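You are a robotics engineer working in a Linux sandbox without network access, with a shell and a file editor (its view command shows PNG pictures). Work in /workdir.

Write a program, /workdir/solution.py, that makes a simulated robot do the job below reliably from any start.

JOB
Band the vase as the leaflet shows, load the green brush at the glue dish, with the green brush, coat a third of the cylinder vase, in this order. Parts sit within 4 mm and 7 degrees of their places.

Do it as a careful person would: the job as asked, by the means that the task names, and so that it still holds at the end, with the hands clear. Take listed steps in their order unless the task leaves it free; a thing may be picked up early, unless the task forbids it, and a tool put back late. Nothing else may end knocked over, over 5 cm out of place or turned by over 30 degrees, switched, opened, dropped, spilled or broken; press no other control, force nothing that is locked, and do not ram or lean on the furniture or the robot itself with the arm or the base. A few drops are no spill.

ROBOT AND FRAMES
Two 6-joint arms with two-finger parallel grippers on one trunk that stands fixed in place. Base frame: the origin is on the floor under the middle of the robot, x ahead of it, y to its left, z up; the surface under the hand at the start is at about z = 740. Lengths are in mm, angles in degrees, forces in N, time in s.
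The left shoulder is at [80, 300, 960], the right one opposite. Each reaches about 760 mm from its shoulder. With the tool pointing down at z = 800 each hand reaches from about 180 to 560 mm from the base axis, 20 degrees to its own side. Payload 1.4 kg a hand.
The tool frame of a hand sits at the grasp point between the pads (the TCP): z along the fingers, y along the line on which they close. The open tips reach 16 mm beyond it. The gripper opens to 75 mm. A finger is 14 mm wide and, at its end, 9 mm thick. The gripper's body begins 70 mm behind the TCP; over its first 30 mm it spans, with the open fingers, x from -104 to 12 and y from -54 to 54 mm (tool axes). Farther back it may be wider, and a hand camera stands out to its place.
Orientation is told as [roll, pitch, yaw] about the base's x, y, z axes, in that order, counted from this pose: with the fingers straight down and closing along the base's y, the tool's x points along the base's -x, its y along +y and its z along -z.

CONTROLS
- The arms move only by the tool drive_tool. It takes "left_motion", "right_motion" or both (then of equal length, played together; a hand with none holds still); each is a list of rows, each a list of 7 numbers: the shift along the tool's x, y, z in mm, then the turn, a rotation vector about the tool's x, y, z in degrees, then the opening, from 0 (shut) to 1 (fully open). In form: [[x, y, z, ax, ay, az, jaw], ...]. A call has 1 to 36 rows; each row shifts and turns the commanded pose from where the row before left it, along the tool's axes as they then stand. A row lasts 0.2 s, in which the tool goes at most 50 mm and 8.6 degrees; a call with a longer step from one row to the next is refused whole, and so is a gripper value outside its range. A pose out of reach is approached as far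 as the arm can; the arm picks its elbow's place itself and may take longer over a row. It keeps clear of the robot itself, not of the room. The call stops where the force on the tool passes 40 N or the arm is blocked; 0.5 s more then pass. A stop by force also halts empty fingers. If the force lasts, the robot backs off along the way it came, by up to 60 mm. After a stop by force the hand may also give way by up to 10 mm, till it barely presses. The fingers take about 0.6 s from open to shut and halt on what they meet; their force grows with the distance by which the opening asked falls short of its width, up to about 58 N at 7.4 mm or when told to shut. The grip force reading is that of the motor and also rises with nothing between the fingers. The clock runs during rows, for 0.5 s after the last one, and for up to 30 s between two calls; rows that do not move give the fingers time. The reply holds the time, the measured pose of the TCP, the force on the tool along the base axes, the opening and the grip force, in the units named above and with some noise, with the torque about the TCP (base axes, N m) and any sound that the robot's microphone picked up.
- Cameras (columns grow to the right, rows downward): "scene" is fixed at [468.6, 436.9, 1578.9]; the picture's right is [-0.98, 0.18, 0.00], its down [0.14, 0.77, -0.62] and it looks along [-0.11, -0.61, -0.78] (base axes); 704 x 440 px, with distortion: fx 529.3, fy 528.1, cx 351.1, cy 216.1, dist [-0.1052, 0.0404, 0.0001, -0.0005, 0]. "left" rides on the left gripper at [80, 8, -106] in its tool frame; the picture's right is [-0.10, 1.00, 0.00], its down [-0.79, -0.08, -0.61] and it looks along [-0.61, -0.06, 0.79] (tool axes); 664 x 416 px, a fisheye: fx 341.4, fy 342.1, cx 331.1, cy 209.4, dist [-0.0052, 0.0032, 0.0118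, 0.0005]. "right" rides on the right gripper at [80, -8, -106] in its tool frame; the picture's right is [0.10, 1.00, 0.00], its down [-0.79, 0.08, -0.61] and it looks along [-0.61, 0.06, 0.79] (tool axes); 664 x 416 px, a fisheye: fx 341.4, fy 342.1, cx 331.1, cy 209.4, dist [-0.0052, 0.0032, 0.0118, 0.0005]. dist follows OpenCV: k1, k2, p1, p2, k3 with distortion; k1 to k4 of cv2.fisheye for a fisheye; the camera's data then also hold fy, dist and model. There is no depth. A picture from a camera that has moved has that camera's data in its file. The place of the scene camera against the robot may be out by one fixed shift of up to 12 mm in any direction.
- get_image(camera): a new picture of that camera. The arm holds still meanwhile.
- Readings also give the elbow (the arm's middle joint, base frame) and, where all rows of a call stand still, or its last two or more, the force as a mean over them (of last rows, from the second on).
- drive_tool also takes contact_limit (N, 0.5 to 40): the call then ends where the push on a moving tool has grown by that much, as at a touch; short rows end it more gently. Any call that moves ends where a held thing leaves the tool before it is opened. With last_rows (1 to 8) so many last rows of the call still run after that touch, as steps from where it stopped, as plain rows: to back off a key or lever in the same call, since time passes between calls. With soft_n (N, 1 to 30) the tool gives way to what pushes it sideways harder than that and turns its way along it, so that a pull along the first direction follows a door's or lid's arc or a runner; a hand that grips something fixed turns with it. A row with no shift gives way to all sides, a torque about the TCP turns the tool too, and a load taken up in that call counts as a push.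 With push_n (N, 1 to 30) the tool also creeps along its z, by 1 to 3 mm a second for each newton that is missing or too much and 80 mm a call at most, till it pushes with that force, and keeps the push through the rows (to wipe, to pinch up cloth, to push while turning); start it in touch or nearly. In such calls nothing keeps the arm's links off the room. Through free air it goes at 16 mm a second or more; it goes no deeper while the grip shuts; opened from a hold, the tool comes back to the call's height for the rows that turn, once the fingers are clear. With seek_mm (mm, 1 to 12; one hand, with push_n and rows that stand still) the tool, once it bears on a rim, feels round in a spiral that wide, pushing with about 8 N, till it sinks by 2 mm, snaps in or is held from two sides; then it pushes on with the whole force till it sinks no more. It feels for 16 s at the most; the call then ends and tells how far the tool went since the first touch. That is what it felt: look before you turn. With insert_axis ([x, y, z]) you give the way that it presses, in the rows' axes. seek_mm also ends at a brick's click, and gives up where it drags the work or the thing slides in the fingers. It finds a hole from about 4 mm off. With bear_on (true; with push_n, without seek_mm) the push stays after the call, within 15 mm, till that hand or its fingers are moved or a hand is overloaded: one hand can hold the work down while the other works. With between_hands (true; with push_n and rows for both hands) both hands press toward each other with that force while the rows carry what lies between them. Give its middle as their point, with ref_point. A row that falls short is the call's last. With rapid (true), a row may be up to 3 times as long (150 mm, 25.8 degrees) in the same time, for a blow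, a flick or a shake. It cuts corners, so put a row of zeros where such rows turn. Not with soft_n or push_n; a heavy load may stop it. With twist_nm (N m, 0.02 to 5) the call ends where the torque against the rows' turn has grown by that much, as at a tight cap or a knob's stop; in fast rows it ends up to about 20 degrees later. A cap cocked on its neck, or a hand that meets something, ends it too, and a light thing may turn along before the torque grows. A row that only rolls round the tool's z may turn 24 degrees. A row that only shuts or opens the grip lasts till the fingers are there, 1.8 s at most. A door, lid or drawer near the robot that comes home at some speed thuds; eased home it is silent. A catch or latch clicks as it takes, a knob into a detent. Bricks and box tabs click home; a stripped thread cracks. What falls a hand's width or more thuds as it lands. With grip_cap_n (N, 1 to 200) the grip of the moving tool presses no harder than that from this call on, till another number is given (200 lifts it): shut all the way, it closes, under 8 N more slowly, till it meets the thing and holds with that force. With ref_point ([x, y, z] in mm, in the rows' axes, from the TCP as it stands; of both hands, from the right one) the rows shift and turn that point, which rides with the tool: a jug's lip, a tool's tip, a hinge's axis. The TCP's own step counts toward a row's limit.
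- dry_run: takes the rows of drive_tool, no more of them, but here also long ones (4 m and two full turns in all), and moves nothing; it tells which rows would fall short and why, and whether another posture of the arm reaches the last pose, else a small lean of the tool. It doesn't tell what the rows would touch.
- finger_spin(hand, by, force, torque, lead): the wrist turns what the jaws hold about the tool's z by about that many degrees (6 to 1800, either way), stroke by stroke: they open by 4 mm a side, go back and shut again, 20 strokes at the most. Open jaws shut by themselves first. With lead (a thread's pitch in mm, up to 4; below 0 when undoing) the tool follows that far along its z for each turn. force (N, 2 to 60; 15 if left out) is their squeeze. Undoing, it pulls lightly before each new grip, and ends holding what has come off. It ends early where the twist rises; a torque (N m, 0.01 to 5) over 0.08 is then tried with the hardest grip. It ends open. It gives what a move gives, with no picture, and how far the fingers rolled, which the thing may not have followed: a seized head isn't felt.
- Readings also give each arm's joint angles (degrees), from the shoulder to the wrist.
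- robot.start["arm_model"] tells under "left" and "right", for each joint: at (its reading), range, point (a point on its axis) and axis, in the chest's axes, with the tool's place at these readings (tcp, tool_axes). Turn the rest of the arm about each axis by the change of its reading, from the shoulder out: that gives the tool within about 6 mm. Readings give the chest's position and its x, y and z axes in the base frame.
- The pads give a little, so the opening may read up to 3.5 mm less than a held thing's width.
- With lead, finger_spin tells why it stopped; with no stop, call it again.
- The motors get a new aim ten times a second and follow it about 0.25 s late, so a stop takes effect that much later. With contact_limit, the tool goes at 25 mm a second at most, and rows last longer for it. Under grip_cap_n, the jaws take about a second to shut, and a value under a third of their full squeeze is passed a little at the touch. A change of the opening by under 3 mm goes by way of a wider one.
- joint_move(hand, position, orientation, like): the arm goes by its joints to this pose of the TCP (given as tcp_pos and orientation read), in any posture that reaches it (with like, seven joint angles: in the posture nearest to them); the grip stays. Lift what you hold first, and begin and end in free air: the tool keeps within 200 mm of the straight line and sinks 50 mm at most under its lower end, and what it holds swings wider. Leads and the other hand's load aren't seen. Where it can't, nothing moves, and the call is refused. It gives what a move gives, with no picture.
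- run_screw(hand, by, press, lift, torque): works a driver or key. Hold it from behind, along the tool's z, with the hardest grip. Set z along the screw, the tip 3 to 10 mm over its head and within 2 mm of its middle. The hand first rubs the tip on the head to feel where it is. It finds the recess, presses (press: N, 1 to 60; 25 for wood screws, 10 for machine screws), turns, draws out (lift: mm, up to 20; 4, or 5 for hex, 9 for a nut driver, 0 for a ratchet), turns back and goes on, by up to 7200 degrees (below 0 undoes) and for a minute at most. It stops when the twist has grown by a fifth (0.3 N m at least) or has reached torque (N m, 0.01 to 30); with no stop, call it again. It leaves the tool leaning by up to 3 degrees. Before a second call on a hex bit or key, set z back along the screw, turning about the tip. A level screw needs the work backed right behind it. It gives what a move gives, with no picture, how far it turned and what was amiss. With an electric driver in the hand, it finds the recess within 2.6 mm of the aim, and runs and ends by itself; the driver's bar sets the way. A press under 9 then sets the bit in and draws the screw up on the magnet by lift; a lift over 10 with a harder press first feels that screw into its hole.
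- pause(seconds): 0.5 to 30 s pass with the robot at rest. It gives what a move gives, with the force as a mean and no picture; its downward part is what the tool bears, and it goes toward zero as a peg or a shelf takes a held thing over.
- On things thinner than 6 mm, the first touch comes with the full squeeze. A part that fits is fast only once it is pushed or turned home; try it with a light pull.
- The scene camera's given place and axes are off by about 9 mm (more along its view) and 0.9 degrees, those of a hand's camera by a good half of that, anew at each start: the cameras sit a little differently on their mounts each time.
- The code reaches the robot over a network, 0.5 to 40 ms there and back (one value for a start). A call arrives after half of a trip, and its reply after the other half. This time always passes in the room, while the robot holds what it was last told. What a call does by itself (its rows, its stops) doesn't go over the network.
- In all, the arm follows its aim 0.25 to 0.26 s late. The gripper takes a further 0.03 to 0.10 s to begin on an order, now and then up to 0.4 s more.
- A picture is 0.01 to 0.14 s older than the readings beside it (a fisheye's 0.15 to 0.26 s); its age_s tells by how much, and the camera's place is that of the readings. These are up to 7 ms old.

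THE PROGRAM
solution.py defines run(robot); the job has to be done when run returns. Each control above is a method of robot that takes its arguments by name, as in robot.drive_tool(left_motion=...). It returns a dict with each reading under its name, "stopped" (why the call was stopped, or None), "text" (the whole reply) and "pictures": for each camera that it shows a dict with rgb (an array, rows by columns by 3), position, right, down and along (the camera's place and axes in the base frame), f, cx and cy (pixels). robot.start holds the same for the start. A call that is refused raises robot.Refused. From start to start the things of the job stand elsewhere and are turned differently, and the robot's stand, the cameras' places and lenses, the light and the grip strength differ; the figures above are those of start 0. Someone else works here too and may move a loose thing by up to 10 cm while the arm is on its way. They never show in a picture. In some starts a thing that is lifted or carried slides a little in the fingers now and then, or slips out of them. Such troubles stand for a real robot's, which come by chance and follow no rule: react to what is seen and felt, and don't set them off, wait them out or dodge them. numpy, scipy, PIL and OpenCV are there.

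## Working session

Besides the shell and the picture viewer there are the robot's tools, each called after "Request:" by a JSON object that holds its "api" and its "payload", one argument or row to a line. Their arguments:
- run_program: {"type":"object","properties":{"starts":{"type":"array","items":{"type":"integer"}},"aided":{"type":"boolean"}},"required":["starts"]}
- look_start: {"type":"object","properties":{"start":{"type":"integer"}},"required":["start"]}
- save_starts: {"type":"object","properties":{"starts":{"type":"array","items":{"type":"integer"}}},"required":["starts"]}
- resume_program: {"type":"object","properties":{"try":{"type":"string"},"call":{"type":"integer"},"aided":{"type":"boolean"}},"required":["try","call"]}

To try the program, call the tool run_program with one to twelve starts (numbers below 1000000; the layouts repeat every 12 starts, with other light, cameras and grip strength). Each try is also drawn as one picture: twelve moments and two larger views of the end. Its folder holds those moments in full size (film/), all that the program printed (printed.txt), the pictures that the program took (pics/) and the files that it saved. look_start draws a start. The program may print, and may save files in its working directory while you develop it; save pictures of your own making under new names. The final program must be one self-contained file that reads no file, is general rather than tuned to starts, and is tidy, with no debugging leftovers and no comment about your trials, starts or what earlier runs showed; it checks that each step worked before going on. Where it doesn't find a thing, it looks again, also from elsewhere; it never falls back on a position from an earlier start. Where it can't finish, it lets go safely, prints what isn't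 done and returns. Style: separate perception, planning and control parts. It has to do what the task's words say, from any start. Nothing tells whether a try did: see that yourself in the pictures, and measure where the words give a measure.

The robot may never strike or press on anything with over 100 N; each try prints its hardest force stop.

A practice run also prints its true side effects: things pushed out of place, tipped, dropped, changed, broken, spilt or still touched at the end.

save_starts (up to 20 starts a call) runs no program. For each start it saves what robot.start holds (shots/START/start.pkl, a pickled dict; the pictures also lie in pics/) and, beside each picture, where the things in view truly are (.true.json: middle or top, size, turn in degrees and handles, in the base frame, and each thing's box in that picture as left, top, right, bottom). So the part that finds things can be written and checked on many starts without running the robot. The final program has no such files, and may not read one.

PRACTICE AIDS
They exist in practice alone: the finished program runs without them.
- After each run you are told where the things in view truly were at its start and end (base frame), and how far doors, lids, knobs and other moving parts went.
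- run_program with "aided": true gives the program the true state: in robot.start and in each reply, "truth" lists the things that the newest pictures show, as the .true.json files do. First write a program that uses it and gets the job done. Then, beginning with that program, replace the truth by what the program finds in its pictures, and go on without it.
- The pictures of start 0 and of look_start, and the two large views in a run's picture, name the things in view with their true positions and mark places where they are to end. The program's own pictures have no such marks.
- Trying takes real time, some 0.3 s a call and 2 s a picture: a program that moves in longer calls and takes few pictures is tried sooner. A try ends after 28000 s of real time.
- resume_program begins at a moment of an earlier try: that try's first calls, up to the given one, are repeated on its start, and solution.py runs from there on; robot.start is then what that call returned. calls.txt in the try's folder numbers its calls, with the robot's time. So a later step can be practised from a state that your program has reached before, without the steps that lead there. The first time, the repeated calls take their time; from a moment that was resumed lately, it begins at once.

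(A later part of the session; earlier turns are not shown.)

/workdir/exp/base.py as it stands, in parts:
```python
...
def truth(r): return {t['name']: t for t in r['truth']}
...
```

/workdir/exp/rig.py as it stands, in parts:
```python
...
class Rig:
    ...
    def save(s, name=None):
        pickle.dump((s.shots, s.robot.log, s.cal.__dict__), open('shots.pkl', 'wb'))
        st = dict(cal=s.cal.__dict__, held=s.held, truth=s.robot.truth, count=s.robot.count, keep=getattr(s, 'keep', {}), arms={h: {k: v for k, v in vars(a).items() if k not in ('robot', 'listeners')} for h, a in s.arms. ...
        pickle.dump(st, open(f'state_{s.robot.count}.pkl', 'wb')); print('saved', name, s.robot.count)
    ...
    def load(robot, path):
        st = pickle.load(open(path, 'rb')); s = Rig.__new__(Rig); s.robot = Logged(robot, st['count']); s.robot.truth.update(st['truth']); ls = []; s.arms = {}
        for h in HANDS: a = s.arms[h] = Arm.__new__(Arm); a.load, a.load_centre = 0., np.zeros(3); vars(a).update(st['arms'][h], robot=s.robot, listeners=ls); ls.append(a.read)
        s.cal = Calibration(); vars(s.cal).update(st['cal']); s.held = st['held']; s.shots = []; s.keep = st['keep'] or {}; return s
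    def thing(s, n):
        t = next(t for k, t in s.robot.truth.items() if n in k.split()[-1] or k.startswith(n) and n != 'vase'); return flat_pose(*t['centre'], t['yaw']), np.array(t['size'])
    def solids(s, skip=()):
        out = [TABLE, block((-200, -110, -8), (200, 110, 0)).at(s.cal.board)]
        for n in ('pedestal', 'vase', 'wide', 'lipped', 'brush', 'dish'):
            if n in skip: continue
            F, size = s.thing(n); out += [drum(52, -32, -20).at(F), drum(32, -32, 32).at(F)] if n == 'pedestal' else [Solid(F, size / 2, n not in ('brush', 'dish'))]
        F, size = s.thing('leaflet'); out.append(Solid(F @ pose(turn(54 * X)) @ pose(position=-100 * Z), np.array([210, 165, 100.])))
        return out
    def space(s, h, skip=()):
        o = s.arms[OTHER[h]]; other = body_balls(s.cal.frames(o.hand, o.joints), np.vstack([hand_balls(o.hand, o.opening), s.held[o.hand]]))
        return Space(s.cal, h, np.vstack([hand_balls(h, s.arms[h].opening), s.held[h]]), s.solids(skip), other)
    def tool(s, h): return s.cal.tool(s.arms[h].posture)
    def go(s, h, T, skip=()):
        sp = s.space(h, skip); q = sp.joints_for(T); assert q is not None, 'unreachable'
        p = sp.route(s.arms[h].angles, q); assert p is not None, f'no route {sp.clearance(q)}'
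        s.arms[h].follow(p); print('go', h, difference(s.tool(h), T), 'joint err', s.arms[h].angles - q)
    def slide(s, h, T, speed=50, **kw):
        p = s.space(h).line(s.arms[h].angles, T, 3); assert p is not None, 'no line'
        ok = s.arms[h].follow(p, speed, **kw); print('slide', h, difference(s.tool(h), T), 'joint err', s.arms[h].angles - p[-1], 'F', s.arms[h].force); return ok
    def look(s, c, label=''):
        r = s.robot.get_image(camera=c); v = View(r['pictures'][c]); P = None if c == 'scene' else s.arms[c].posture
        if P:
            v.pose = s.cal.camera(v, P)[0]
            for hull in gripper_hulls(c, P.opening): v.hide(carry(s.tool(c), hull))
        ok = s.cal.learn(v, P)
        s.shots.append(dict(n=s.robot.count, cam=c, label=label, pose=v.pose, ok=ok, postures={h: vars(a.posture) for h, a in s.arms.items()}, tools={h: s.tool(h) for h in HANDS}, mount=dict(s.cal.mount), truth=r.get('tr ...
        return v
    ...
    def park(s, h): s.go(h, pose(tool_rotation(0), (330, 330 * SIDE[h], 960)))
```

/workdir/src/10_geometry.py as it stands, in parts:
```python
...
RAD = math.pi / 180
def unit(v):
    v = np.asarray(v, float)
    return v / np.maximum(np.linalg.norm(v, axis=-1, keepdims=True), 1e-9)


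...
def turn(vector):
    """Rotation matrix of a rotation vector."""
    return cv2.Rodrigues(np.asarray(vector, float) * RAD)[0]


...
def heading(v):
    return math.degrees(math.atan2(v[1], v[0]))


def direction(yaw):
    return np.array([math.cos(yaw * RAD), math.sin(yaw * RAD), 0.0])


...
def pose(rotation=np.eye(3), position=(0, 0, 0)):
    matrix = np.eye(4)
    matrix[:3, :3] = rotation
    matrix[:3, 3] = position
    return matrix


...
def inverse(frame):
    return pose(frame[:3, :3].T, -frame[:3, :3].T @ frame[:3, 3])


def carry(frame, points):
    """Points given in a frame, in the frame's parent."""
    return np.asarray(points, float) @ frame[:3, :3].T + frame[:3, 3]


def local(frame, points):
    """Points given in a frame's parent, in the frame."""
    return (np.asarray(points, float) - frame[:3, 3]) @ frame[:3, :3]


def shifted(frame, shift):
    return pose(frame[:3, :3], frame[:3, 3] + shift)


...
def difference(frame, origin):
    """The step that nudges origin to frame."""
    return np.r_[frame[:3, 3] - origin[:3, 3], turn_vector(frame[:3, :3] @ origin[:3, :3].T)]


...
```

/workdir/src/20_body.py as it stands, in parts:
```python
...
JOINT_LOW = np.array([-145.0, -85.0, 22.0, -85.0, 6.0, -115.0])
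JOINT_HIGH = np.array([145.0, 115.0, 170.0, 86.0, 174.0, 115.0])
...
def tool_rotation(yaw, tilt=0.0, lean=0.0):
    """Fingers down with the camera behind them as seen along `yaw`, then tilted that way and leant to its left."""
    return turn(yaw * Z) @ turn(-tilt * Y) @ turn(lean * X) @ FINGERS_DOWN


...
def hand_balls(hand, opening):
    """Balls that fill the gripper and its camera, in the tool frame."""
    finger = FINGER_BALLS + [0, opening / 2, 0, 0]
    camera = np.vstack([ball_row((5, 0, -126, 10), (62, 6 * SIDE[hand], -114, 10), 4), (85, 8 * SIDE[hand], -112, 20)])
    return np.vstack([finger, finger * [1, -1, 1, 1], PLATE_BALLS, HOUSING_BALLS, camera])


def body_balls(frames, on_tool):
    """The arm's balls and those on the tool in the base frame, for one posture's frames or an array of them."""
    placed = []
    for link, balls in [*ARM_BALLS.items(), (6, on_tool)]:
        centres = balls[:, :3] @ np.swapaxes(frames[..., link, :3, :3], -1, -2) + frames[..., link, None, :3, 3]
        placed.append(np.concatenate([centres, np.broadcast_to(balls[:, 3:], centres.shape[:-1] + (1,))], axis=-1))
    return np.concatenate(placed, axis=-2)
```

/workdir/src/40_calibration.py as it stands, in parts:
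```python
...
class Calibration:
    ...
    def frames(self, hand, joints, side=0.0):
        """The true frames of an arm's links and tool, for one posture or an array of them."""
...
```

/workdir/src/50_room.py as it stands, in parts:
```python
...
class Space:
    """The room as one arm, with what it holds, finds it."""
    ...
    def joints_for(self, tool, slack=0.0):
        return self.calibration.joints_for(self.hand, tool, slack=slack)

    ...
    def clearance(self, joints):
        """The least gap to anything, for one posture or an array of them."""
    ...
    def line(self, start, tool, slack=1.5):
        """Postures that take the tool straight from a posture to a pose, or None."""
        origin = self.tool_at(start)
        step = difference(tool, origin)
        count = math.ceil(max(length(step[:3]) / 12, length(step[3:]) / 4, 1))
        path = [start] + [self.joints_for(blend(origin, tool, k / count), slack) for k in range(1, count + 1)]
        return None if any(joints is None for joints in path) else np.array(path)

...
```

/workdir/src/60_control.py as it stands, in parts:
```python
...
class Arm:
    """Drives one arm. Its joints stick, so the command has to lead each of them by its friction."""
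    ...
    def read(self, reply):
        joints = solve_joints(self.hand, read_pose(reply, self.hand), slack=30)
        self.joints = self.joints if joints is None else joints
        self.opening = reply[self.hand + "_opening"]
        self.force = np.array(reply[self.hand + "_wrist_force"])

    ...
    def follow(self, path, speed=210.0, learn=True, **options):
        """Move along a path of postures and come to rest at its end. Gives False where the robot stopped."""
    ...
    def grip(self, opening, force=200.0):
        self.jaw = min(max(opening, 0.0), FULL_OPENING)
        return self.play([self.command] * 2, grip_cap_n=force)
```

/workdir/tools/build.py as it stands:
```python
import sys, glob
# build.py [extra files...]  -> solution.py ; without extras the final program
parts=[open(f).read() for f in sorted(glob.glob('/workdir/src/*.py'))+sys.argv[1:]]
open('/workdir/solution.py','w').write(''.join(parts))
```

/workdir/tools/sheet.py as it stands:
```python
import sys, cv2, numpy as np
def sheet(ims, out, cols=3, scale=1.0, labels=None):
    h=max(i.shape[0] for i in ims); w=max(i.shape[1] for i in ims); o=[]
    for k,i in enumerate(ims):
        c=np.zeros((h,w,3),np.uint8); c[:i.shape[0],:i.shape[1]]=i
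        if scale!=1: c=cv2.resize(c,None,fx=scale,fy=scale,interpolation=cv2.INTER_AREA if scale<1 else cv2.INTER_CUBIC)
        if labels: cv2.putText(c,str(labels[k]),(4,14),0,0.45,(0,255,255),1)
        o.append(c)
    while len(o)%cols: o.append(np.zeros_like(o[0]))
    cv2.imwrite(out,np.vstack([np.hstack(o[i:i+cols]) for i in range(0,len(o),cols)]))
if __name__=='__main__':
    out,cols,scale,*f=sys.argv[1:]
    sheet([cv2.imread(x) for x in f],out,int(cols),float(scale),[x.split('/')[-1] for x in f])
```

```bash
cd /workdir; head -52 runs/016_start9/printed.txt | cut -c1-150; python tools/sheet.py viz/a.png 4 0.75 $(ls runs/016_start9/pics/*right.png | tail -n +2 | sed -n '1p;3p;4p;5p;6p;7p;8p;9p;10p;13p;14p;16p') $(ls runs/016_start9/pics/*left.png | tail -n 8)
```

```text
      wide rhinestone band [439.0, -119.0, 962.0] 8 [947.0, 977.0]
go left [-1.22 -0.14 -0.68  0.26  0.21 -0.13] joint err [-0.15  0.1  -0.07  0.29 -0.08  0.02]
look 53 left survey True
go left [-0.22  1.38 -2.49  0.12  0.21  0.28] joint err [ 0.15 -0.01  0.59 -0.35  0.02 -0.13]
look 55 left survey True
watch 1.2150903603986798
go left [ 0.07 -0.91  0.29  0.03  0.15 -0.39] joint err [ 0.04  0.26 -0.43  0.34  0.38  0.22]
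slide right [ 0.63 -0.16  0.35 -0.2   0.18 -0.21] joint err [ 0.02  0.29 -0.51  0.47  0.22  0.12] F [0.7 1.7 0.4]
look 58 right hover wide True
look 59 left hover wide True
saved hover wide 59
      wide rhinestone band [437.0, -124.0, 962.0] 1 [951.0, 972.0]
look 60 left aligned wide True
      wide rhinestone band [437.0, -124.0, 962.0] 1 [951.0, 972.0]
lower -18.5 [ -0.07   0.73 -18.82  -1.15   2.35   0.13] [-0.1 -0.1 -0.3]
look 62 right in wide True
look 63 left in wide True
      wide rhinestone band [437.0, -124.0, 943.0] 2 [932.0, 954.0]
      cylinder vase [437.0, -124.0, 870.0] 0 [798.0, 943.0]
slide right [ 0.23  0.3   0.05 -0.01 -0.07  0.12] joint err [ 0.03  0.02 -0.01 -0.07 -0.02 -0.1 ] F [-0.9 -1.2 -0.3]
look 65 right home wide True
      wide rhinestone band [437.0, -124.0, 878.0] 2 [867.0, 889.0]
      cylinder vase [437.0, -124.0, 870.0] 0 [798.0, 943.0]
look 67 right released wide True
      wide rhinestone band [437.0, -124.0, 822.0] 0 [812.0, 832.0]
      cylinder vase [437.0, -124.0, 870.0] 0 [798.0, 943.0]
slide right [ 2.47  0.88  0.78  0.24 -0.29  0.1 ] joint err [-0.12  0.24 -0.27 -0.34 -0.2  -0.14] F [0. 0. 0.]
look 69 right left wide True
look 70 left left wide False
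      wide rhinestone band [437.0, -124.0, 822.0] 0 [812.0, 832.0]
      cylinder vase [437.0, -124.0, 870.0] 0 [798.0, 943.0]
saved done wide 70
dyaw 40 9.752297020193225
go right [-2.54 -0.39 -1.68  0.14  0.37  0.01] joint err [-0.1  -0.01  0.43 -0.06 -0.23 -0.03]
look 72 right above lipped True
clearance 2.7428585537758163
slide right [-0.45  0.08  1.13 -0.28  0.1  -0.02] joint err [ 0.17 -0.25 -0.1   0.48  0.3   0.09] F [-0.2  0.4  0.7]
opening 56.0
slide right [ 1.8   0.5   0.43  0.14 -0.64  0.02] joint err [ 0.02 -0.09  0.22 -0.79 -0.   -0.  ] F [ 0.2 -0.5 -1. ]
look 76 right holding lipped True
      lipped rhinestone band [393.0, -201.0, 786.0] 1 [778.0, 795.0]
go right [-0.63  0.91 -1.85 -0.04  0.04  0.62] joint err [ 0.1   0.    0.4  -0.35 -0.25 -0.46]
slide right [-0.1   0.64  1.16  0.22 -0.02 -0.13] joint err [ 0.03 -0.08 -0.14  0.1  -0.09  0.23] F [ 0.9 -0.3  0.7]
look 79 right hover lipped True
look 80 left hover lipped True
saved hover lipped 80
      lipped rhinestone band [438.0, -122.0, 959.0] 1 [951.0, 968.0]
   pulse [-1. -2.] [0.4 0.4] [-0.07 -0.06  0.12  1.16  0.74 -0.04]
   pulse [1.98 2.37] [-0.4 -0.4] [ 0.11  0.1  -0.14 -0.86 -0.52  0.08]
   pulse [-0.42 -0.79] [0.18 0.18] [-0.09 -0.03  0.07  0.68  0.69  0.01]
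   pulse [0.88 2.16] [-0.4 -0.4] [ 0.05  0.03 -0.04 -0.7  -0.81 -0.05]
   pulse [-0.42 -0.8 ] [0.18 0.19] [ 0.   -0.01  0.01  0.91  0.78  0.01]
```

View /workdir/viz/a.png

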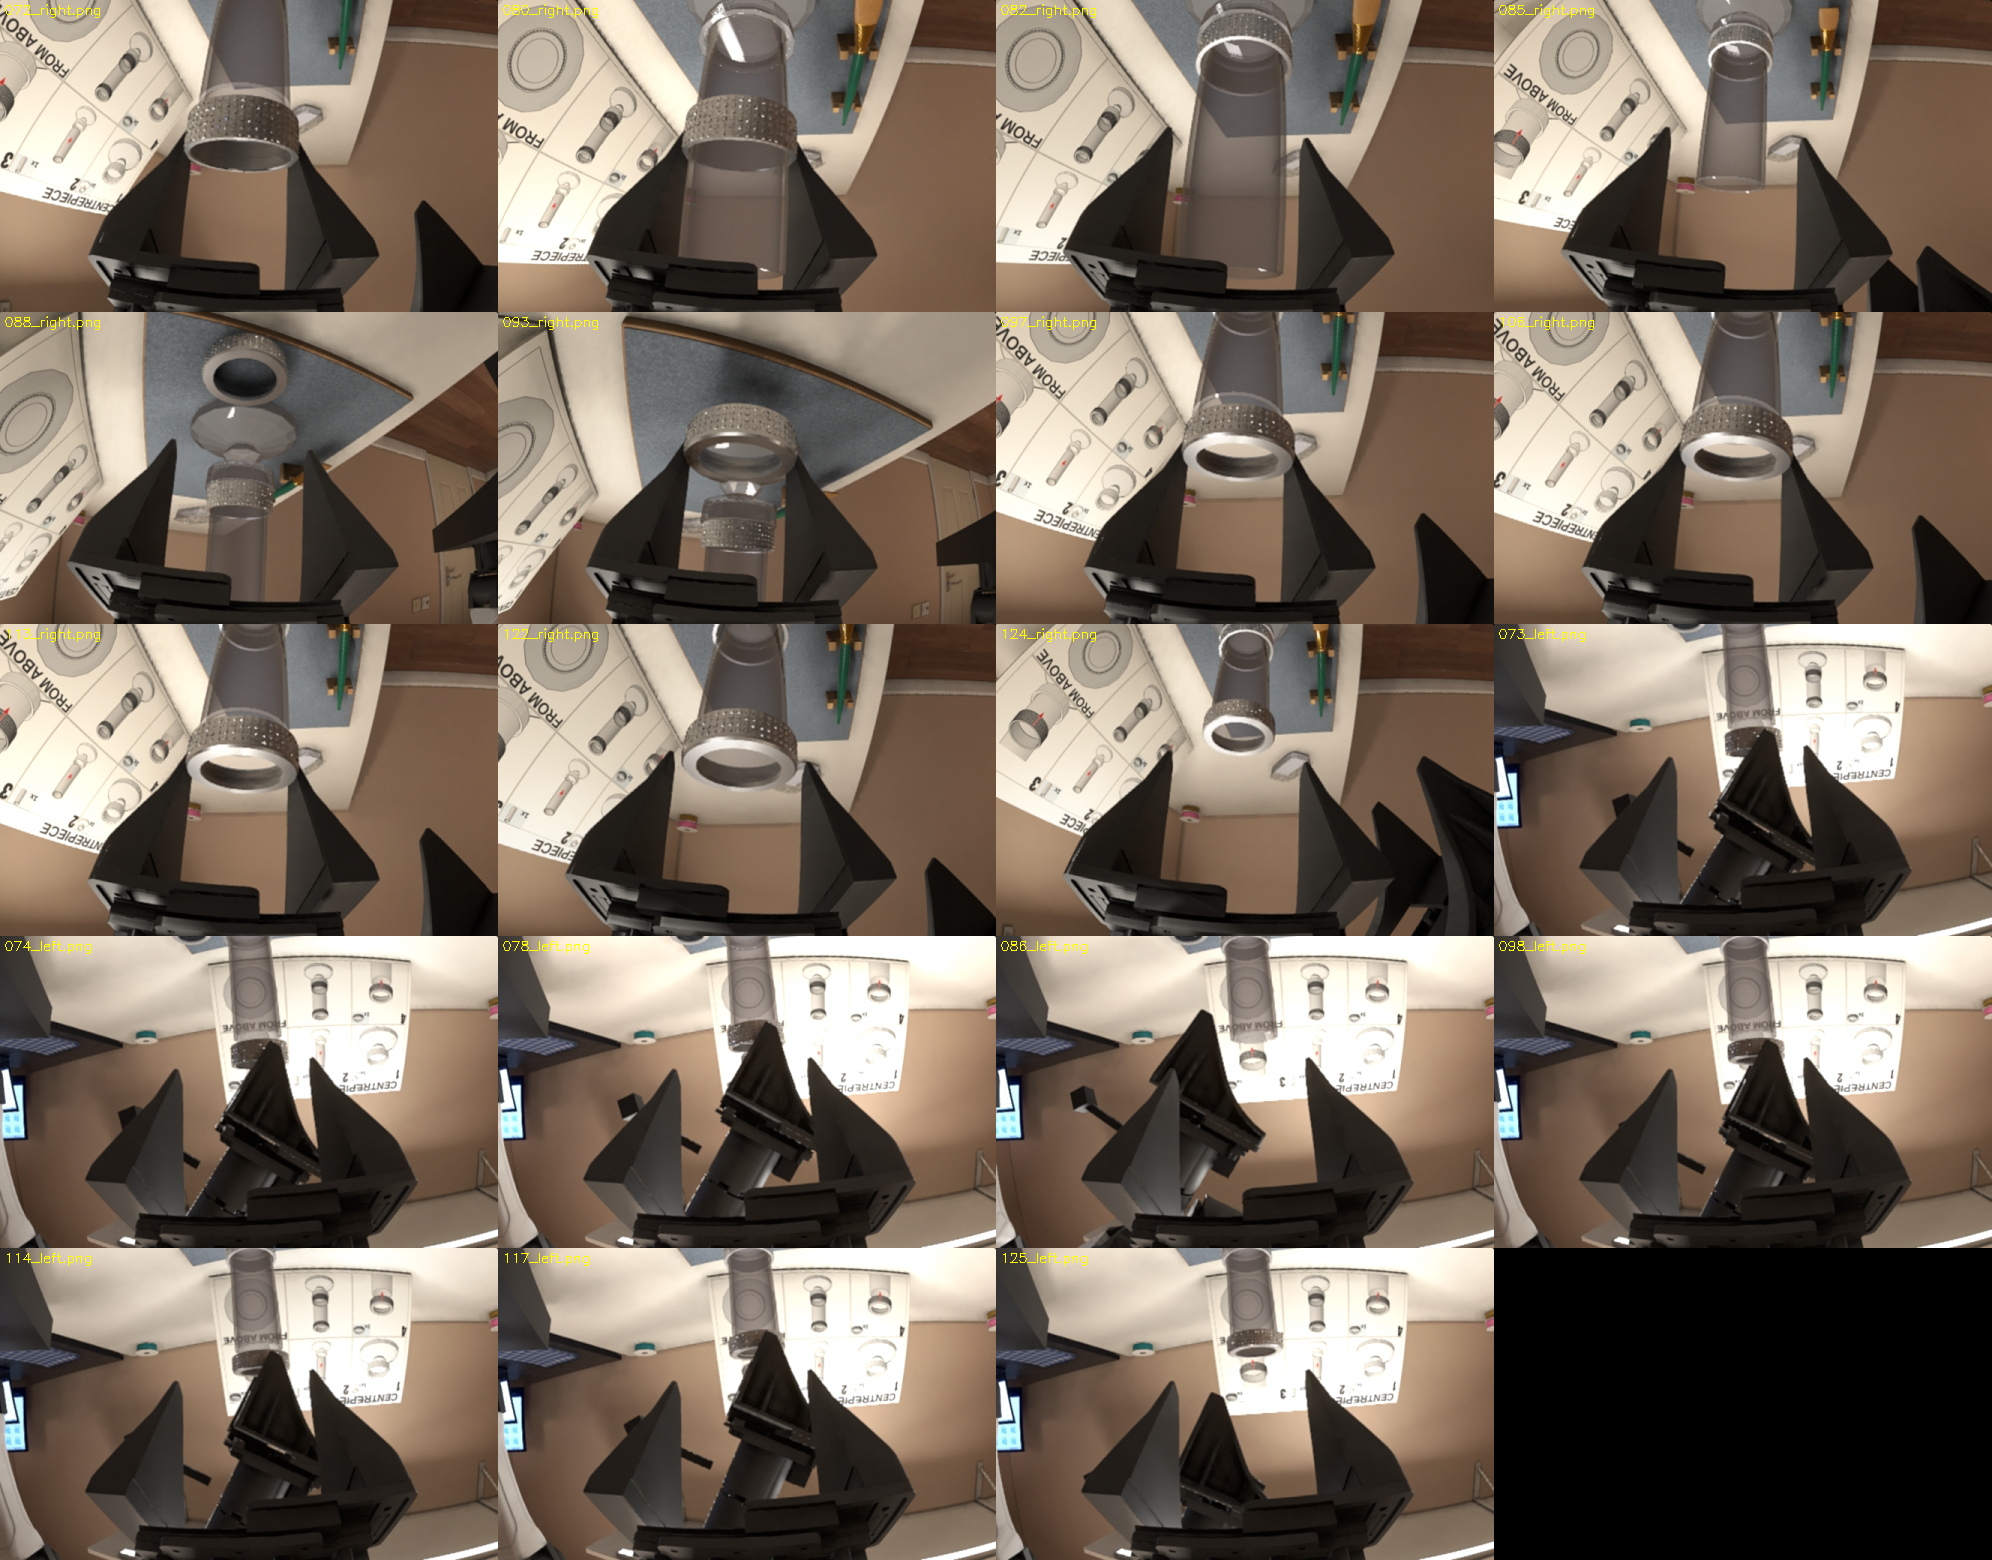

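```bash
cd /workdir
cat > exp/paint.py <<'E'
def tellb(g, label=''):
    t = g.robot.truth['green brush']; v = g.robot.truth['cylinder vase']; F = g.tool('left') @ g.keep['B']
    print('   ', label, 'brush', t['centre'], t['yaw'], t['tilt'], 'model', F[:3, 3], round(heading(F[:3, 0]), 1), round(math.degrees(math.asin(-F[2, 0])), 1), 'vase', v['centre'], v['yaw'], v['tilt'], 'open', g.arms['left'].opening)
def at(g, p, yaw, slope, roll=0): return pose(turn(yaw * Z) @ turn(slope * Y) @ turn(roll * X), p) @ inverse(g.keep['B'] @ pose(position=106 * X))
def dip_pose(g):
    D, _ = g.thing('dish'); sp = g.space('left'); best = None; head = heading(D[:3, 3] - [60, 300, 0])
    for yaw in head + np.arange(-40, 41, 5):
        for slope in range(15, 56, 5):
            for along in range(-40, 41, 8):
                tip = D[:3, 3] * [1, 1, 0] + along * direction(yaw) + 741 * Z; p = local(D, tip)
                if abs(p[0]) > 12 or abs(p[1]) > 42: continue
                back = local(D, tip - np.arange(0, 150, 2.)[:, None] * direction(yaw)); k = np.argmax((np.abs(back[:, 0]) > 26) | (np.abs(back[:, 1]) > 56)); gap = 741 + 2 * k * math.tan(slope * RAD) - 766 - 6
                q = sp.joints_for(at(g, tip, yaw, slope))
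                if q is None or gap < 0: continue
                score = min(gap, 8) + min(q[2] - 22, 12) + slope / 10
                if best is None or score > best[0]: best = score, tip, yaw, slope, q
    print('dip', best); return best[1:4]
def stroke(g, points, speed=30):
    h = 'left'; sp = g.space(h); path = [g.arms[h].angles]
    for T in points:
        p = sp.line(path[-1], T, 3); assert p is not None, 'no line'; path += list(p[1:])
    ok = g.arms[h].follow(np.array(path), speed, learn=False); print('stroke', difference(g.tool(h), points[-1]), g.arms[h].force)
E
cat > exp/e11.py <<'E'
def run(robot):
    g = Rig.load(robot, '/workdir/runs/016_start9/state_105.pkl'); h = 'left'
    try:
        g.park('right')
        F, _ = g.thing('brush'); yaw = heading(F[:3, 0]); g.arms[h].grip(35)
        G = pose(tool_rotation(yaw, 45), carry(F, (-36, 0, -2)))
        g.go(h, shifted(G, 45 * Z), ['brush']); g.look(h, 'above brush'); g.slide(h, G, 40); g.look(h, 'at brush'); g.arms[h].grip(0, 200); print('opening', g.arms[h].opening)
        g.look(h, 'gripped'); F, _ = g.thing('brush'); B = g.keep['B'] = inverse(g.tool(h)) @ F; print(B)
        g.slide(h, shifted(g.tool(h), 50 * Z), 50); g.look(h, 'lifted'); tellb(g); g.held[h] = np.c_[carry(B, np.linspace(-100, 100, 14)[:, None] * X), np.full(14, 9.)]; g.save('lifted')
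        tip, yaw, slope = dip_pose(g)
        g.go(h, at(g, tip + 40 * Z, yaw, slope), ['brush']); g.look(h, 'above dish'); tellb(g)
        for dz in (8, 5, 2, -1):
            g.slide(h, at(g, tip + dz * Z, yaw, slope), 25); g.look(h, 'dip %d' % dz); tellb(g)
        g.slide(h, at(g, tip + 50 * Z, yaw, slope), 50); g.save('loaded')
        V, _ = g.thing('vase'); c = V[:3, 3] * [1, 1, 0]; r = 'right'
        G = pose(tool_rotation(heading(c - [60, -300, 0]) + 10, 55), c + 941 * Z)
        g.go(r, G @ pose(position=-60 * Z), ['vase', 'lipped']); g.slide(r, G, 30); g.arms[r].grip(0, 30); print('opening', g.arms[r].opening); g.look(r, 'holding')
        yaw = heading(c - [60, 300, 0]); g.go(h, at(g, c - 60 * direction(yaw) + 880 * Z, yaw, 15), ['brush']); g.look(h, 'ready'); tellb(g); g.save('ready')
        def on(a, z, r): return at(g, c - r * direction(yaw + a) + z * Z, yaw + 0.45 * a, 15)
        for z, a0, a1, r_ in ((870, 0, -100, 20), (890, -100, 90, 21), (850, 90, -100, 17)):
            stroke(g, [on(a0, z, 45), on(a0, z, r_)] + [on(a, z, r_) for a in np.linspace(a0, a1, 12)[1:]], 40); g.look(r, 'stroked'); tellb(g)
            stroke(g, [on(a1, z, 45)], 50)
        stroke(g, [on(-60, 870, 60), on(-20, 870, 70)], 80); g.look(h, 'end'); g.look(r, 'end'); g.look('scene')
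    finally:
        g.save('end')
E
python tools/build.py exp/rig.py exp/paint.py exp/e11.py && python tools/fake.py 9 runs/016_start9/state_105.pkl 2>&1| grep -v "^slide\|^look\|^   " | tail -32
```

```text
go right [-3.3  -0.74 -0.32 -0.01  0.63  0.05] joint err [-0.15 -0.11  0.32  0.43  0.08 -0.2 ]
saved end 107
Traceback (most recent call last):
  File "/workdir/tools/fake.py", line 28, in <module>
  File "<string>", line 958, in run
  File "<string>", line 908, in go
AssertionError: unreachable
```

```bash
cd /workdir && cat >> exp/paint.py <<'E'
def pen_grip(gamma, roll, x=-62):
    return pose(turn(-(180 - gamma) * Y) @ turn(roll * X), (-3, 0, 0)) @ pose(position=-x * X)
def brush_balls(B): return np.c_[carry(B, np.linspace(-100, 100, 14)[:, None] * X), np.full(14, 8.)]
def handover(g, Hr):
    rng = np.random.default_rng(0); best = None; solids = g.solids(['brush'])
    for k in range(4000):
        F = pose(turn(rng.uniform(-180, 180) * Z) @ turn(rng.uniform(-30, 40) * Y) @ turn(rng.uniform(-180, 180) * X), rng.uniform([260, -80, 880], [460, 200, 1050]))
        qr = g.cal.joints_for('right', F @ inverse(Hr))
        if qr is None: continue
        for roll in (90, -90):
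            Hl = pen_grip(85, roll); T = F @ inverse(Hl); qs = [g.cal.joints_for('left', T @ pose(position=-d * Z)) for d in (0, 70)]
            if any(q is None for q in qs): continue
            margin = min(np.minimum(q - JOINT_LOW, JOINT_HIGH - q).min() for q in qs + [qr])
            if best and min(margin, 20) < best[0]: continue
            rb = body_balls(g.cal.frames('right', qr), hand_balls('right', 12)); lb = body_balls(g.cal.frames('left', qs[0]), hand_balls('left', 40))
            gap = min(Space(g.cal, 'left', hand_balls('left', 40), solids, rb).clearance(np.array(qs)).min(), Space(g.cal, 'right', np.vstack([hand_balls('right', 12), brush_balls(Hr)[7:]]), solids, lb).clearance(qr))
            score = min(margin, gap, 20)
            if best is None or score > best[0]: best = score, F, Hl, qr, qs
    print('handover', best[0], best[1][:3, 3], best[1][:3, 0], best[3], best[4]); return best[1:3]
E
python - <<'E'
s=open('exp/e11.py').read()
a=s.index("        g.park('right')"); b=s.index("        tip, yaw, slope = dip_pose(g)")
s=s[:a]+'''        g.park('left'); r = 'right'
        F, _ = g.thing('brush'); yaw = heading(F[:3, 0]); g.arms[r].grip(35)
        G = pose(tool_rotation(yaw + 180, 20), carry(F, (10, 0, 3)))
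        sp = g.space(r, ['brush']); print('gap', sp.clearance(sp.joints_for(G)))
        g.go(r, shifted(G, 45 * Z), ['brush']); g.look(r, 'above brush'); g.slide(r, G, 40); g.arms[r].grip(0, 200); print('opening', g.arms[r].opening)
        g.look(r, 'gripped'); F, _ = g.thing('brush'); Hr = g.keep['Hr'] = inverse(g.tool(r)) @ F
        g.slide(r, shifted(g.tool(r), 40 * Z), 50); g.held[r] = brush_balls(Hr)
        F, B = handover(g, Hr); g.go(r, F @ inverse(Hr), ['brush']); g.look(r, 'presented'); g.arms[h].grip(40); g.held[r] = g.held[r][7:]
        G = g.tool(r) @ Hr @ inverse(B); g.go(h, G @ pose(position=-70 * Z), ['brush']); g.look(h, 'before brush'); g.slide(h, G, 40); g.look(h, 'at brush'); g.arms[h].grip(0, 200); print('opening', g.arms[h].opening)
        g.look(h, 'both'); B = g.keep['B'] = inverse(g.tool(h)) @ g.tool(r) @ Hr; print(B); g.arms[r].grip(45); g.held[r] = np.zeros((0, 4)); g.slide(r, g.tool(r) @ pose(position=-50 * Z), 80); g.look(h, 'taken'); g.look(r, 'given'); tellb(g)
        g.held[h] = brush_balls(B); g.arms[r].grip(75); g.park(r); g.save('taken')
'''+s[b:]
s=s.replace("pose(turn(yaw * Z) @ turn(slope * Y) @ turn(roll * X), p)","XX").replace("yaw + 0.45 * a, 15)","yaw + 0.3 * a, 32)").replace("880 * Z, yaw, 15)","880 * Z, yaw, 32)")
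s=s.replace("((870, 0, -100, 20), (890, -100, 90, 21), (850, 90, -100, 17))","((870, -110, 0, 18), (870, 110, 0, 18), (900, 110, -110, 15))")
s=s.replace("""            stroke(g, [on(a0, z, 45), on(a0, z, r_)]""","""            stroke(g, [on(a, z, 50) for a in np.linspace(0, a0, 6)], 100)
            stroke(g, [on(a0, z, r_)]""")
open('exp/e11.py','w').write(s)
s=open('exp/paint.py').read()
s=s.replace("def at(g, p, yaw, slope, roll=0): return pose(turn(yaw * Z) @ turn(slope * Y) @ turn(roll * X), p) @ inverse(g.keep['B'] @ pose(position=106 * X))",
"""def at(g, p, yaw, slope, roll=0):
    B = g.keep['B']; a = B[:3, 0]; y = unit(Y - a * a[1])
    return pose(turn(yaw * Z) @ turn(slope * Y) @ turn(roll * X), p) @ inverse(pose(np.c_[a, y, np.cross(a, y)], carry(B, 106 * X)))""")
s=s.replace("- 766 - 6","- 766 - 12").replace("+ 741 * Z; p","+ 750 * Z; p").replace("gap = 741 +","gap = 750 +")
open('exp/paint.py','w').write(s)
E
python tools/build.py exp/rig.py exp/paint.py exp/e11.py && time python tools/fake.py 9 runs/016_start9/state_105.pkl 2>&1| grep -v "^slide\|^look\|^    b" | tail -42
```

```text
go left [ 1.04  1.28  0.57  0.34 -0.1   0.35] joint err [ 0.09  0.13 -0.31  0.05 -0.33 -0.26]
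gap 9.574924798452457
go right [ 1.21  1.7   0.37  0.12 -0.37  0.28] joint err [ 0.11  0.09 -0.2  -0.26  0.08 -0.2 ]
opening 0.0
handover 20 [397.15 136.05 947.76] [ 0.7  -0.6  -0.39] [ 46.94  26.34 123.83 -51.31  60.26 -65.85] [array([ -7.33, -21.01, 144.83,   1.77, 120.36,  -0.89]), array([  4.38, -35.11, 142.99,  22.58, 130.03,   7.36])]
go right [-0.93 -0.41  2.62  0.27 -0.37  0.04] joint err [ 0.05 -0.38  0.33 -0.35  0.04 -0.09]
go left [-0.91 -1.29 -0.17 -0.17 -0.22 -0.26] joint err [-0.17 -0.31  0.37 -0.35  0.18 -0.13]
opening 0.0
[[-0.08 -1.   -0.   -5.06]
 [-0.    0.   -1.   -0.17]
 [ 1.   -0.08 -0.   61.5 ]
 [ 0.    0.    0.    1.  ]]
     brush [449.0, 6.0, 771.0] -138.0 1 model [396.19 135.61 950.36] -40.3 22.7 vase [437.0, -125.0, 870.0] -143.0 0 open 0.0
go right [-0.39 -1.37  1.79 -0.41  0.11 -0.5 ] joint err [-0.11 -0.01 -0.37  0.46  0.42  0.39]
saved taken 128
dip (25.5, array([711.59, 177.6 , 750.  ]), np.float64(-20.99899013657595), 55, array([-7.76, 60.78, 38.13, 54.72, 96.07, 15.38]))
saved end 128
Traceback (most recent call last):
  File "/workdir/tools/fake.py", line 28, in <module>
    run(f); print('time', f.t, 'calls', f.calls, 'pics', f.pics)
    ~~~^^^
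  File "<string>", line 988, in run
  File "<string>", line 908, in go
AssertionError: unreachable
real	0m8.741s
user	0m8.654s
sys	0m0.285s
```

```bash
cd /workdir && sed -i 's/for slope in range(15, 56, 5)/for slope in range(15, 41, 5)/' exp/paint.py
python tools/build.py exp/rig.py exp/paint.py exp/e11.py && time python tools/fake.py 9 runs/016_start9/state_105.pkl 2>&1| grep -v "^slide\|^look\|^    " | tail -22
```

```text
 [ 0.    0.    0.    1.  ]]
go right [-0.39 -1.37  1.79 -0.41  0.11 -0.5 ] joint err [-0.11 -0.01 -0.37  0.46  0.42  0.39]
saved taken 128
dip (24.0, array([740.04, 163.75, 750.  ]), np.float64(-40.998990136575955), 40, array([  0.47,  55.78,  59.56,  30.62, 117.63,  35.69]))
go left [-0.45  2.21 -3.98  0.29  0.37 -0.03] joint err [ 0.16  0.43 -0.15  0.27 -0.12  0.37]
saved loaded 139
go right [ 0.73  2.78 -3.77 -0.09  0.05  0.46] joint err [ 0.19  0.68 -0.18 -0.38 -0.19 -0.21]
opening 0.0
go left [-1.15 -0.19 -0.78 -0.04  0.03 -0.01] joint err [-0.12 -0.15  0.31 -0.16 -0.06 -0.1 ]
saved ready 145
stroke [ 0.55  0.56 -2.81 -0.06  0.25 -0.23] [-0.5  0.2  0. ]
stroke [-0.58 -0.12  0.12 -0.05 -0.04 -0.01] [-0.5  0.2  0. ]
stroke [-0.78  1.41 -1.05  0.15  0.23  0.05] [-0.5  0.2  0. ]
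stroke [-0.09 -0.61 -3.09  0.34  0.26 -0.01] [-0.5  0.2  0. ]
stroke [-0.17  0.61  0.12  0.05 -0.09 -0.29] [-0.5  0.2  0. ]
stroke [-0.89  1.22 -1.05  0.12  0.25  0.13] [-0.5  0.2  0. ]
stroke [-0.01 -0.72 -3.07  0.34  0.25 -0.01] [-0.5  0.2  0. ]
stroke [ 0.74  0.46 -2.38 -0.03  0.23 -0.24] [-0.5  0.2  0. ]
stroke [ 0.69  0.53 -2.73 -0.06  0.25 -0.23] [-0.5  0.2  0. ]
stroke [-0.56 -0.16 -0.36 -0.02  0.02 -0.01] [-0.5  0.2  0. ]
saved end 161
time 91.70000000000063 calls 35 pics 21
real	0m10.845s
user	0m10.344s
sys	0m0.533s
```

Request:
{"api": "resume_program", "payload": {
  "try": "016_start9",
  "call": 105,
  "aided": true
}}

```text
start 9: the program ran to its end; ended at 240 s after 56 calls; force stops 0; side effects: dressed collar is still touched; dressed brush is still touched; picture: runs/017_start9/film.png
truly, at the start (base frame, mm): glass pedestal middle [512.0, -98.0, 780.0], turned 177.0 degrees; cylinder vase middle [573.0, 2.0, 820.0], turned -138.0 degrees; wide rhinestone band middle [317.0, -116.0, 758.0], turned -41.0 degrees; lipped rhinestone band middle [392.0, -202.0, 756.0], turned -46.0 degrees; green brush middle [449.0, 5.0, 771.0], turned -138.0 degrees; glue dish middle [734.0, 169.0, 753.0], turned -82.0 degrees; vase project board middle [493.0, -62.0, 756.0], turned -138.0 degrees; vase leaflet middle [688.0, -264.0, 873.0], turned -145.0 degrees
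truly, at the end (base frame, mm): glass pedestal middle [437.0, -125.0, 780.0], turned 178.0 degrees; cylinder vase middle [439.0, -125.0, 871.0], turned -143.0 degrees; wide rhinestone band middle [438.0, -125.0, 822.0], turned -52.0 degrees; lipped rhinestone band middle [440.0, -126.0, 940.0], turned -76.0 degrees; green brush middle [361.0, 22.0, 917.0], turned -59.0 degrees; glue dish middle [739.0, 168.0, 753.0], turned -82.0 degrees; vase project board middle [494.0, -62.0, 756.0], turned -138.0 degrees; vase leaflet middle [688.0, -264.0, 873.0], turned -145.0 degrees
    brush [679.0, 212.0, 819.0] -42.0 88 model [678.94 216.7  824.  ] -41.1 39.9 vase [437.0, -125.0, 870.0] -143.0 0 open 7.2
slide left [ 0.68 -0.62  3.9  -0.11 -0.26 -0.03] joint err [-0.03 -0.24 -0.29  0.23  0.09 -0.08] F [ 1.9  0.  -0.1]
look 136 left dip 2 True
     brush [680.0, 212.0, 818.0] -42.0 88 model [679.7  216.58 824.47] -40.9 39.7 vase [437.0, -125.0, 870.0] -143.0 0 open 7.2
slide left [ 3.16 -0.73  5.   -0.22 -0.99  0.02] joint err [-0.02 -0.3  -0.08 -0.72  0.15 -0.19] F [-0.9 -0.5 -0.2]
look 138 left dip -1 True
     brush [683.0, 211.0, 817.0] -42.0 88 model [682.69 216.33 823.04] -40.6 39.1 vase [437.0, -125.0, 870.0] -143.0 0 open 7.2
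slide left [-1.93 -0.31 -2.22 -0.18  0.36 -0.09] joint err [ 0.03 -0.22  0.8  -0.22  0.22 -0.01] F [-2.4 -0.8 -1.1]
saved loaded 139
go right [ 1.39  0.3   0.87 -0.06 -0.28  0.14] joint err [-0.02  0.17 -0.18 -0.18 -0.04 -0.22]
slide right [ 0.89 -0.94  0.88  0.2  -0.12 -0.32] joint err [-0.18 -0.08  0.01 -0.16  0.03  0.2 ] F [-0.8  0.2  0.2]
opening 57.3
look 143 right holding True
go left [-1.67  2.03  0.45  0.28  0.19 -0.16] joint err [ 0.08 -0.46  0.03  0.78  0.16  0.19]
look 145 left ready True
     brush [337.0, -15.0, 931.0] -49.0 88 model [335.55 -10.82 936.34] -48.5 32.4 vase [437.0, -125.0, 871.0] -143.0 0 open 7.2
saved ready 145
stroke [ 0.59  0.25  0.16  0.24 -0.51  0.31] [-0.7 -0.7 -0.8]
stroke [11.02  6.67  3.33  0.71 -1.99  2.75] [ 1.6  0.3 -0.1]
look 148 right stroked True
     brush [383.0, -37.0, 925.0] -44.0 90 model [379.4  -35.34 930.38] -44.5 31.1 vase [437.0, -125.0, 871.0] -140.0 0 open 7.2
stroke [ 0.92 -0.08  2.02  0.02 -0.42  0.02] [1.2 0.1 0. ]
stroke [-4.79  4.95  2.79 -0.49  0.01 -1.91] [-0.3  2.1 -1.4]
stroke [-6.44 -3.   -0.25 -0.7   0.55 -2.69] [-0.8 -0.7  0.2]
look 152 right stroked True
     brush [356.0, -54.0, 921.0] -53.0 86 model [356.77 -49.4  926.07] -51.7 31.8 vase [438.0, -124.0, 871.0] -141.0 1 open 7.2
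stroke [-0.81  1.94 -0.05 -0.04 -0.36 -1.27] [ 0.8 -0.4  0.1]
stroke [-10.12  15.23  -1.28  -0.32  -0.26  -5.07] [-0.5  2.3 -0.6]
stroke [-13.1    2.98  -6.37   0.06   3.2   -5.31] [-4.   0.9 -1.3]
look 156 right stroked True
     brush [413.0, -31.0, 943.0] -91.0 83 model [417.6  -28.2  949.37] -88.7 32.3 vase [439.0, -126.0, 871.0] -140.0 1 open 7.2
stroke [-28.95  -5.38  -8.48  -0.19   6.74  -6.77] [-3.7  1.3 -0.7]
stroke [ 4.54 14.18 -2.48  0.82 -0.08 -4.04] [ 0.5 -0.2 -0.2]
look 159 left end True
look 160 right end True
look 161 scene  True
saved end 161
```

```bash
cd /workdir; head -44 runs/017_start9/printed.txt | cut -c1-170; python tools/sheet.py viz/a.png 4 0.75 $(ls runs/017_start9/pics/*.png | tail -n +4)
```

```text
go left [ 0.53 -0.03  0.3  -0.01  0.03  0.63] joint err [ 0.07  0.15 -0.24  0.13  0.   -0.55]
gap 9.574923493813913
go right [-1.68 -2.11 -3.23 -0.71  0.55 -0.1 ] joint err [ 0.01  0.45 -0.16  0.58  0.23  0.03]
look 109 right above brush True
slide right [ 1.73  0.13  0.29 -0.16 -0.16  0.03] joint err [-0.04  0.23 -0.51  0.25  0.19 -0.15] F [ 0.2  0.8 -1. ]
opening 10.0
look 112 right gripped True
slide right [ 0.28  0.81  1.34  0.27 -0.4   0.05] joint err [ 0.07 -0.37  0.41 -0.52  0.04  0.  ] F [-0.5 -0.1 -1. ]
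handover 20 [397.15 136.05 947.76] [ 0.7  -0.6  -0.39] [ 47.53  25.97 124.81 -52.44  60.36 -65.9 ] [array([ -7.33, -21.01, 144.83,   1.77, 120.36,  -0.89]), array([  4.38
go right [ 1.37 -1.45 -1.65 -0.44  0.53 -0.38] joint err [-0.16 -0.1  -0.14  0.86  0.19  0.16]
look 115 right presented False
go left [-0.63  1.94 -1.53  0.59  0.27  0.33] joint err [ 0.11 -0.07 -0.07  0.67 -0.55  0.46]
look 118 left before brush True
slide left [ 1.14 -1.09  3.12 -0.39 -0.44 -0.12] joint err [-0.02 -0.09 -0.21 -0.33  0.25 -0.26] F [-0.4  0.1  0.4]
look 120 left at brush True
opening 7.2
look 122 left both True
[[-0.08 -1.   -0.   -4.62]
 [ 0.01  0.   -1.    2.91]
 [ 1.   -0.08  0.01 63.46]
 [ 0.    0.    0.    1.  ]]
slide right [ 0.42  0.74  3.83  0.67 -0.77 -0.2 ] joint err [ 0.14 -0.06  0.16 -1.14  0.35  0.04] F [ 0.2 -0.5  1. ]
look 125 left taken True
look 126 right given False
     brush [399.0, 130.0, 942.0] -42.0 67 model [398.68 134.24 945.59] -41.2 23.0 vase [437.0, -125.0, 870.0] -143.0 0 open 7.2
go right [-0.18  1.68  0.53  0.06 -0.24  0.13] joint err [ 0.28 -0.3   0.18 -0.11 -0.08  0.15]
saved taken 128
dip (24.0, array([740.04, 163.75, 750.  ]), np.float64(-40.998990136575955), 40, array([  0.41,  55.67,  58.84,  31.68, 118.4 ,  36.01]))
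go left [-0.52  0.97 -7.64  0.02  0.67 -0.04] joint err [ 0.1   0.8  -0.05 -0.    0.06  0.15]
look 130 left above dish True
     brush [676.0, 219.0, 843.0] -42.0 88 model [676.1  222.27 848.98] -41.5 40.3 vase [437.0, -125.0, 870.0] -143.0 0 open 7.2
slide left [-0.22 -0.62 -2.08 -0.08  0.22 -0.08] joint err [-0.03  0.29 -0.14  0.07  0.09 -0.01] F [ 0.5 -0.4  0. ]
look 132 left dip 8 True
     brush [679.0, 212.0, 819.0] -42.0 88 model [678.56 216.51 824.42] -41.2 40.1 vase [437.0, -125.0, 870.0] -143.0 0 open 7.2
slide left [ 0.03 -0.25  0.44 -0.13 -0.07 -0.04] joint err [ 0.01 -0.07  0.08 -0.1   0.13 -0.04] F [1.3 0.2 0.2]
look 134 left dip 5 True
     brush [679.0, 212.0, 819.0] -42.0 88 model [678.94 216.7  824.  ] -41.1 39.9 vase [437.0, -125.0, 870.0] -143.0 0 open 7.2
slide left [ 0.68 -0.62  3.9  -0.11 -0.26 -0.03] joint err [-0.03 -0.24 -0.29  0.23  0.09 -0.08] F [ 1.9  0.  -0.1]
look 136 left dip 2 True
     brush [680.0, 212.0, 818.0] -42.0 88 model [679.7  216.58 824.47] -40.9 39.7 vase [437.0, -125.0, 870.0] -143.0 0 open 7.2
slide left [ 3.16 -0.73  5.   -0.22 -0.99  0.02] joint err [-0.02 -0.3  -0.08 -0.72  0.15 -0.19] F [-0.9 -0.5 -0.2]
look 138 left dip -1 True
     brush [683.0, 211.0, 817.0] -42.0 88 model [682.69 216.33 823.04] -40.6 39.1 vase [437.0, -125.0, 870.0] -143.0 0 open 7.2
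slide left [-1.93 -0.31 -2.22 -0.18  0.36 -0.09] joint err [ 0.03 -0.22  0.8  -0.22  0.22 -0.01] F [-2.4 -0.8 -1.1]
```

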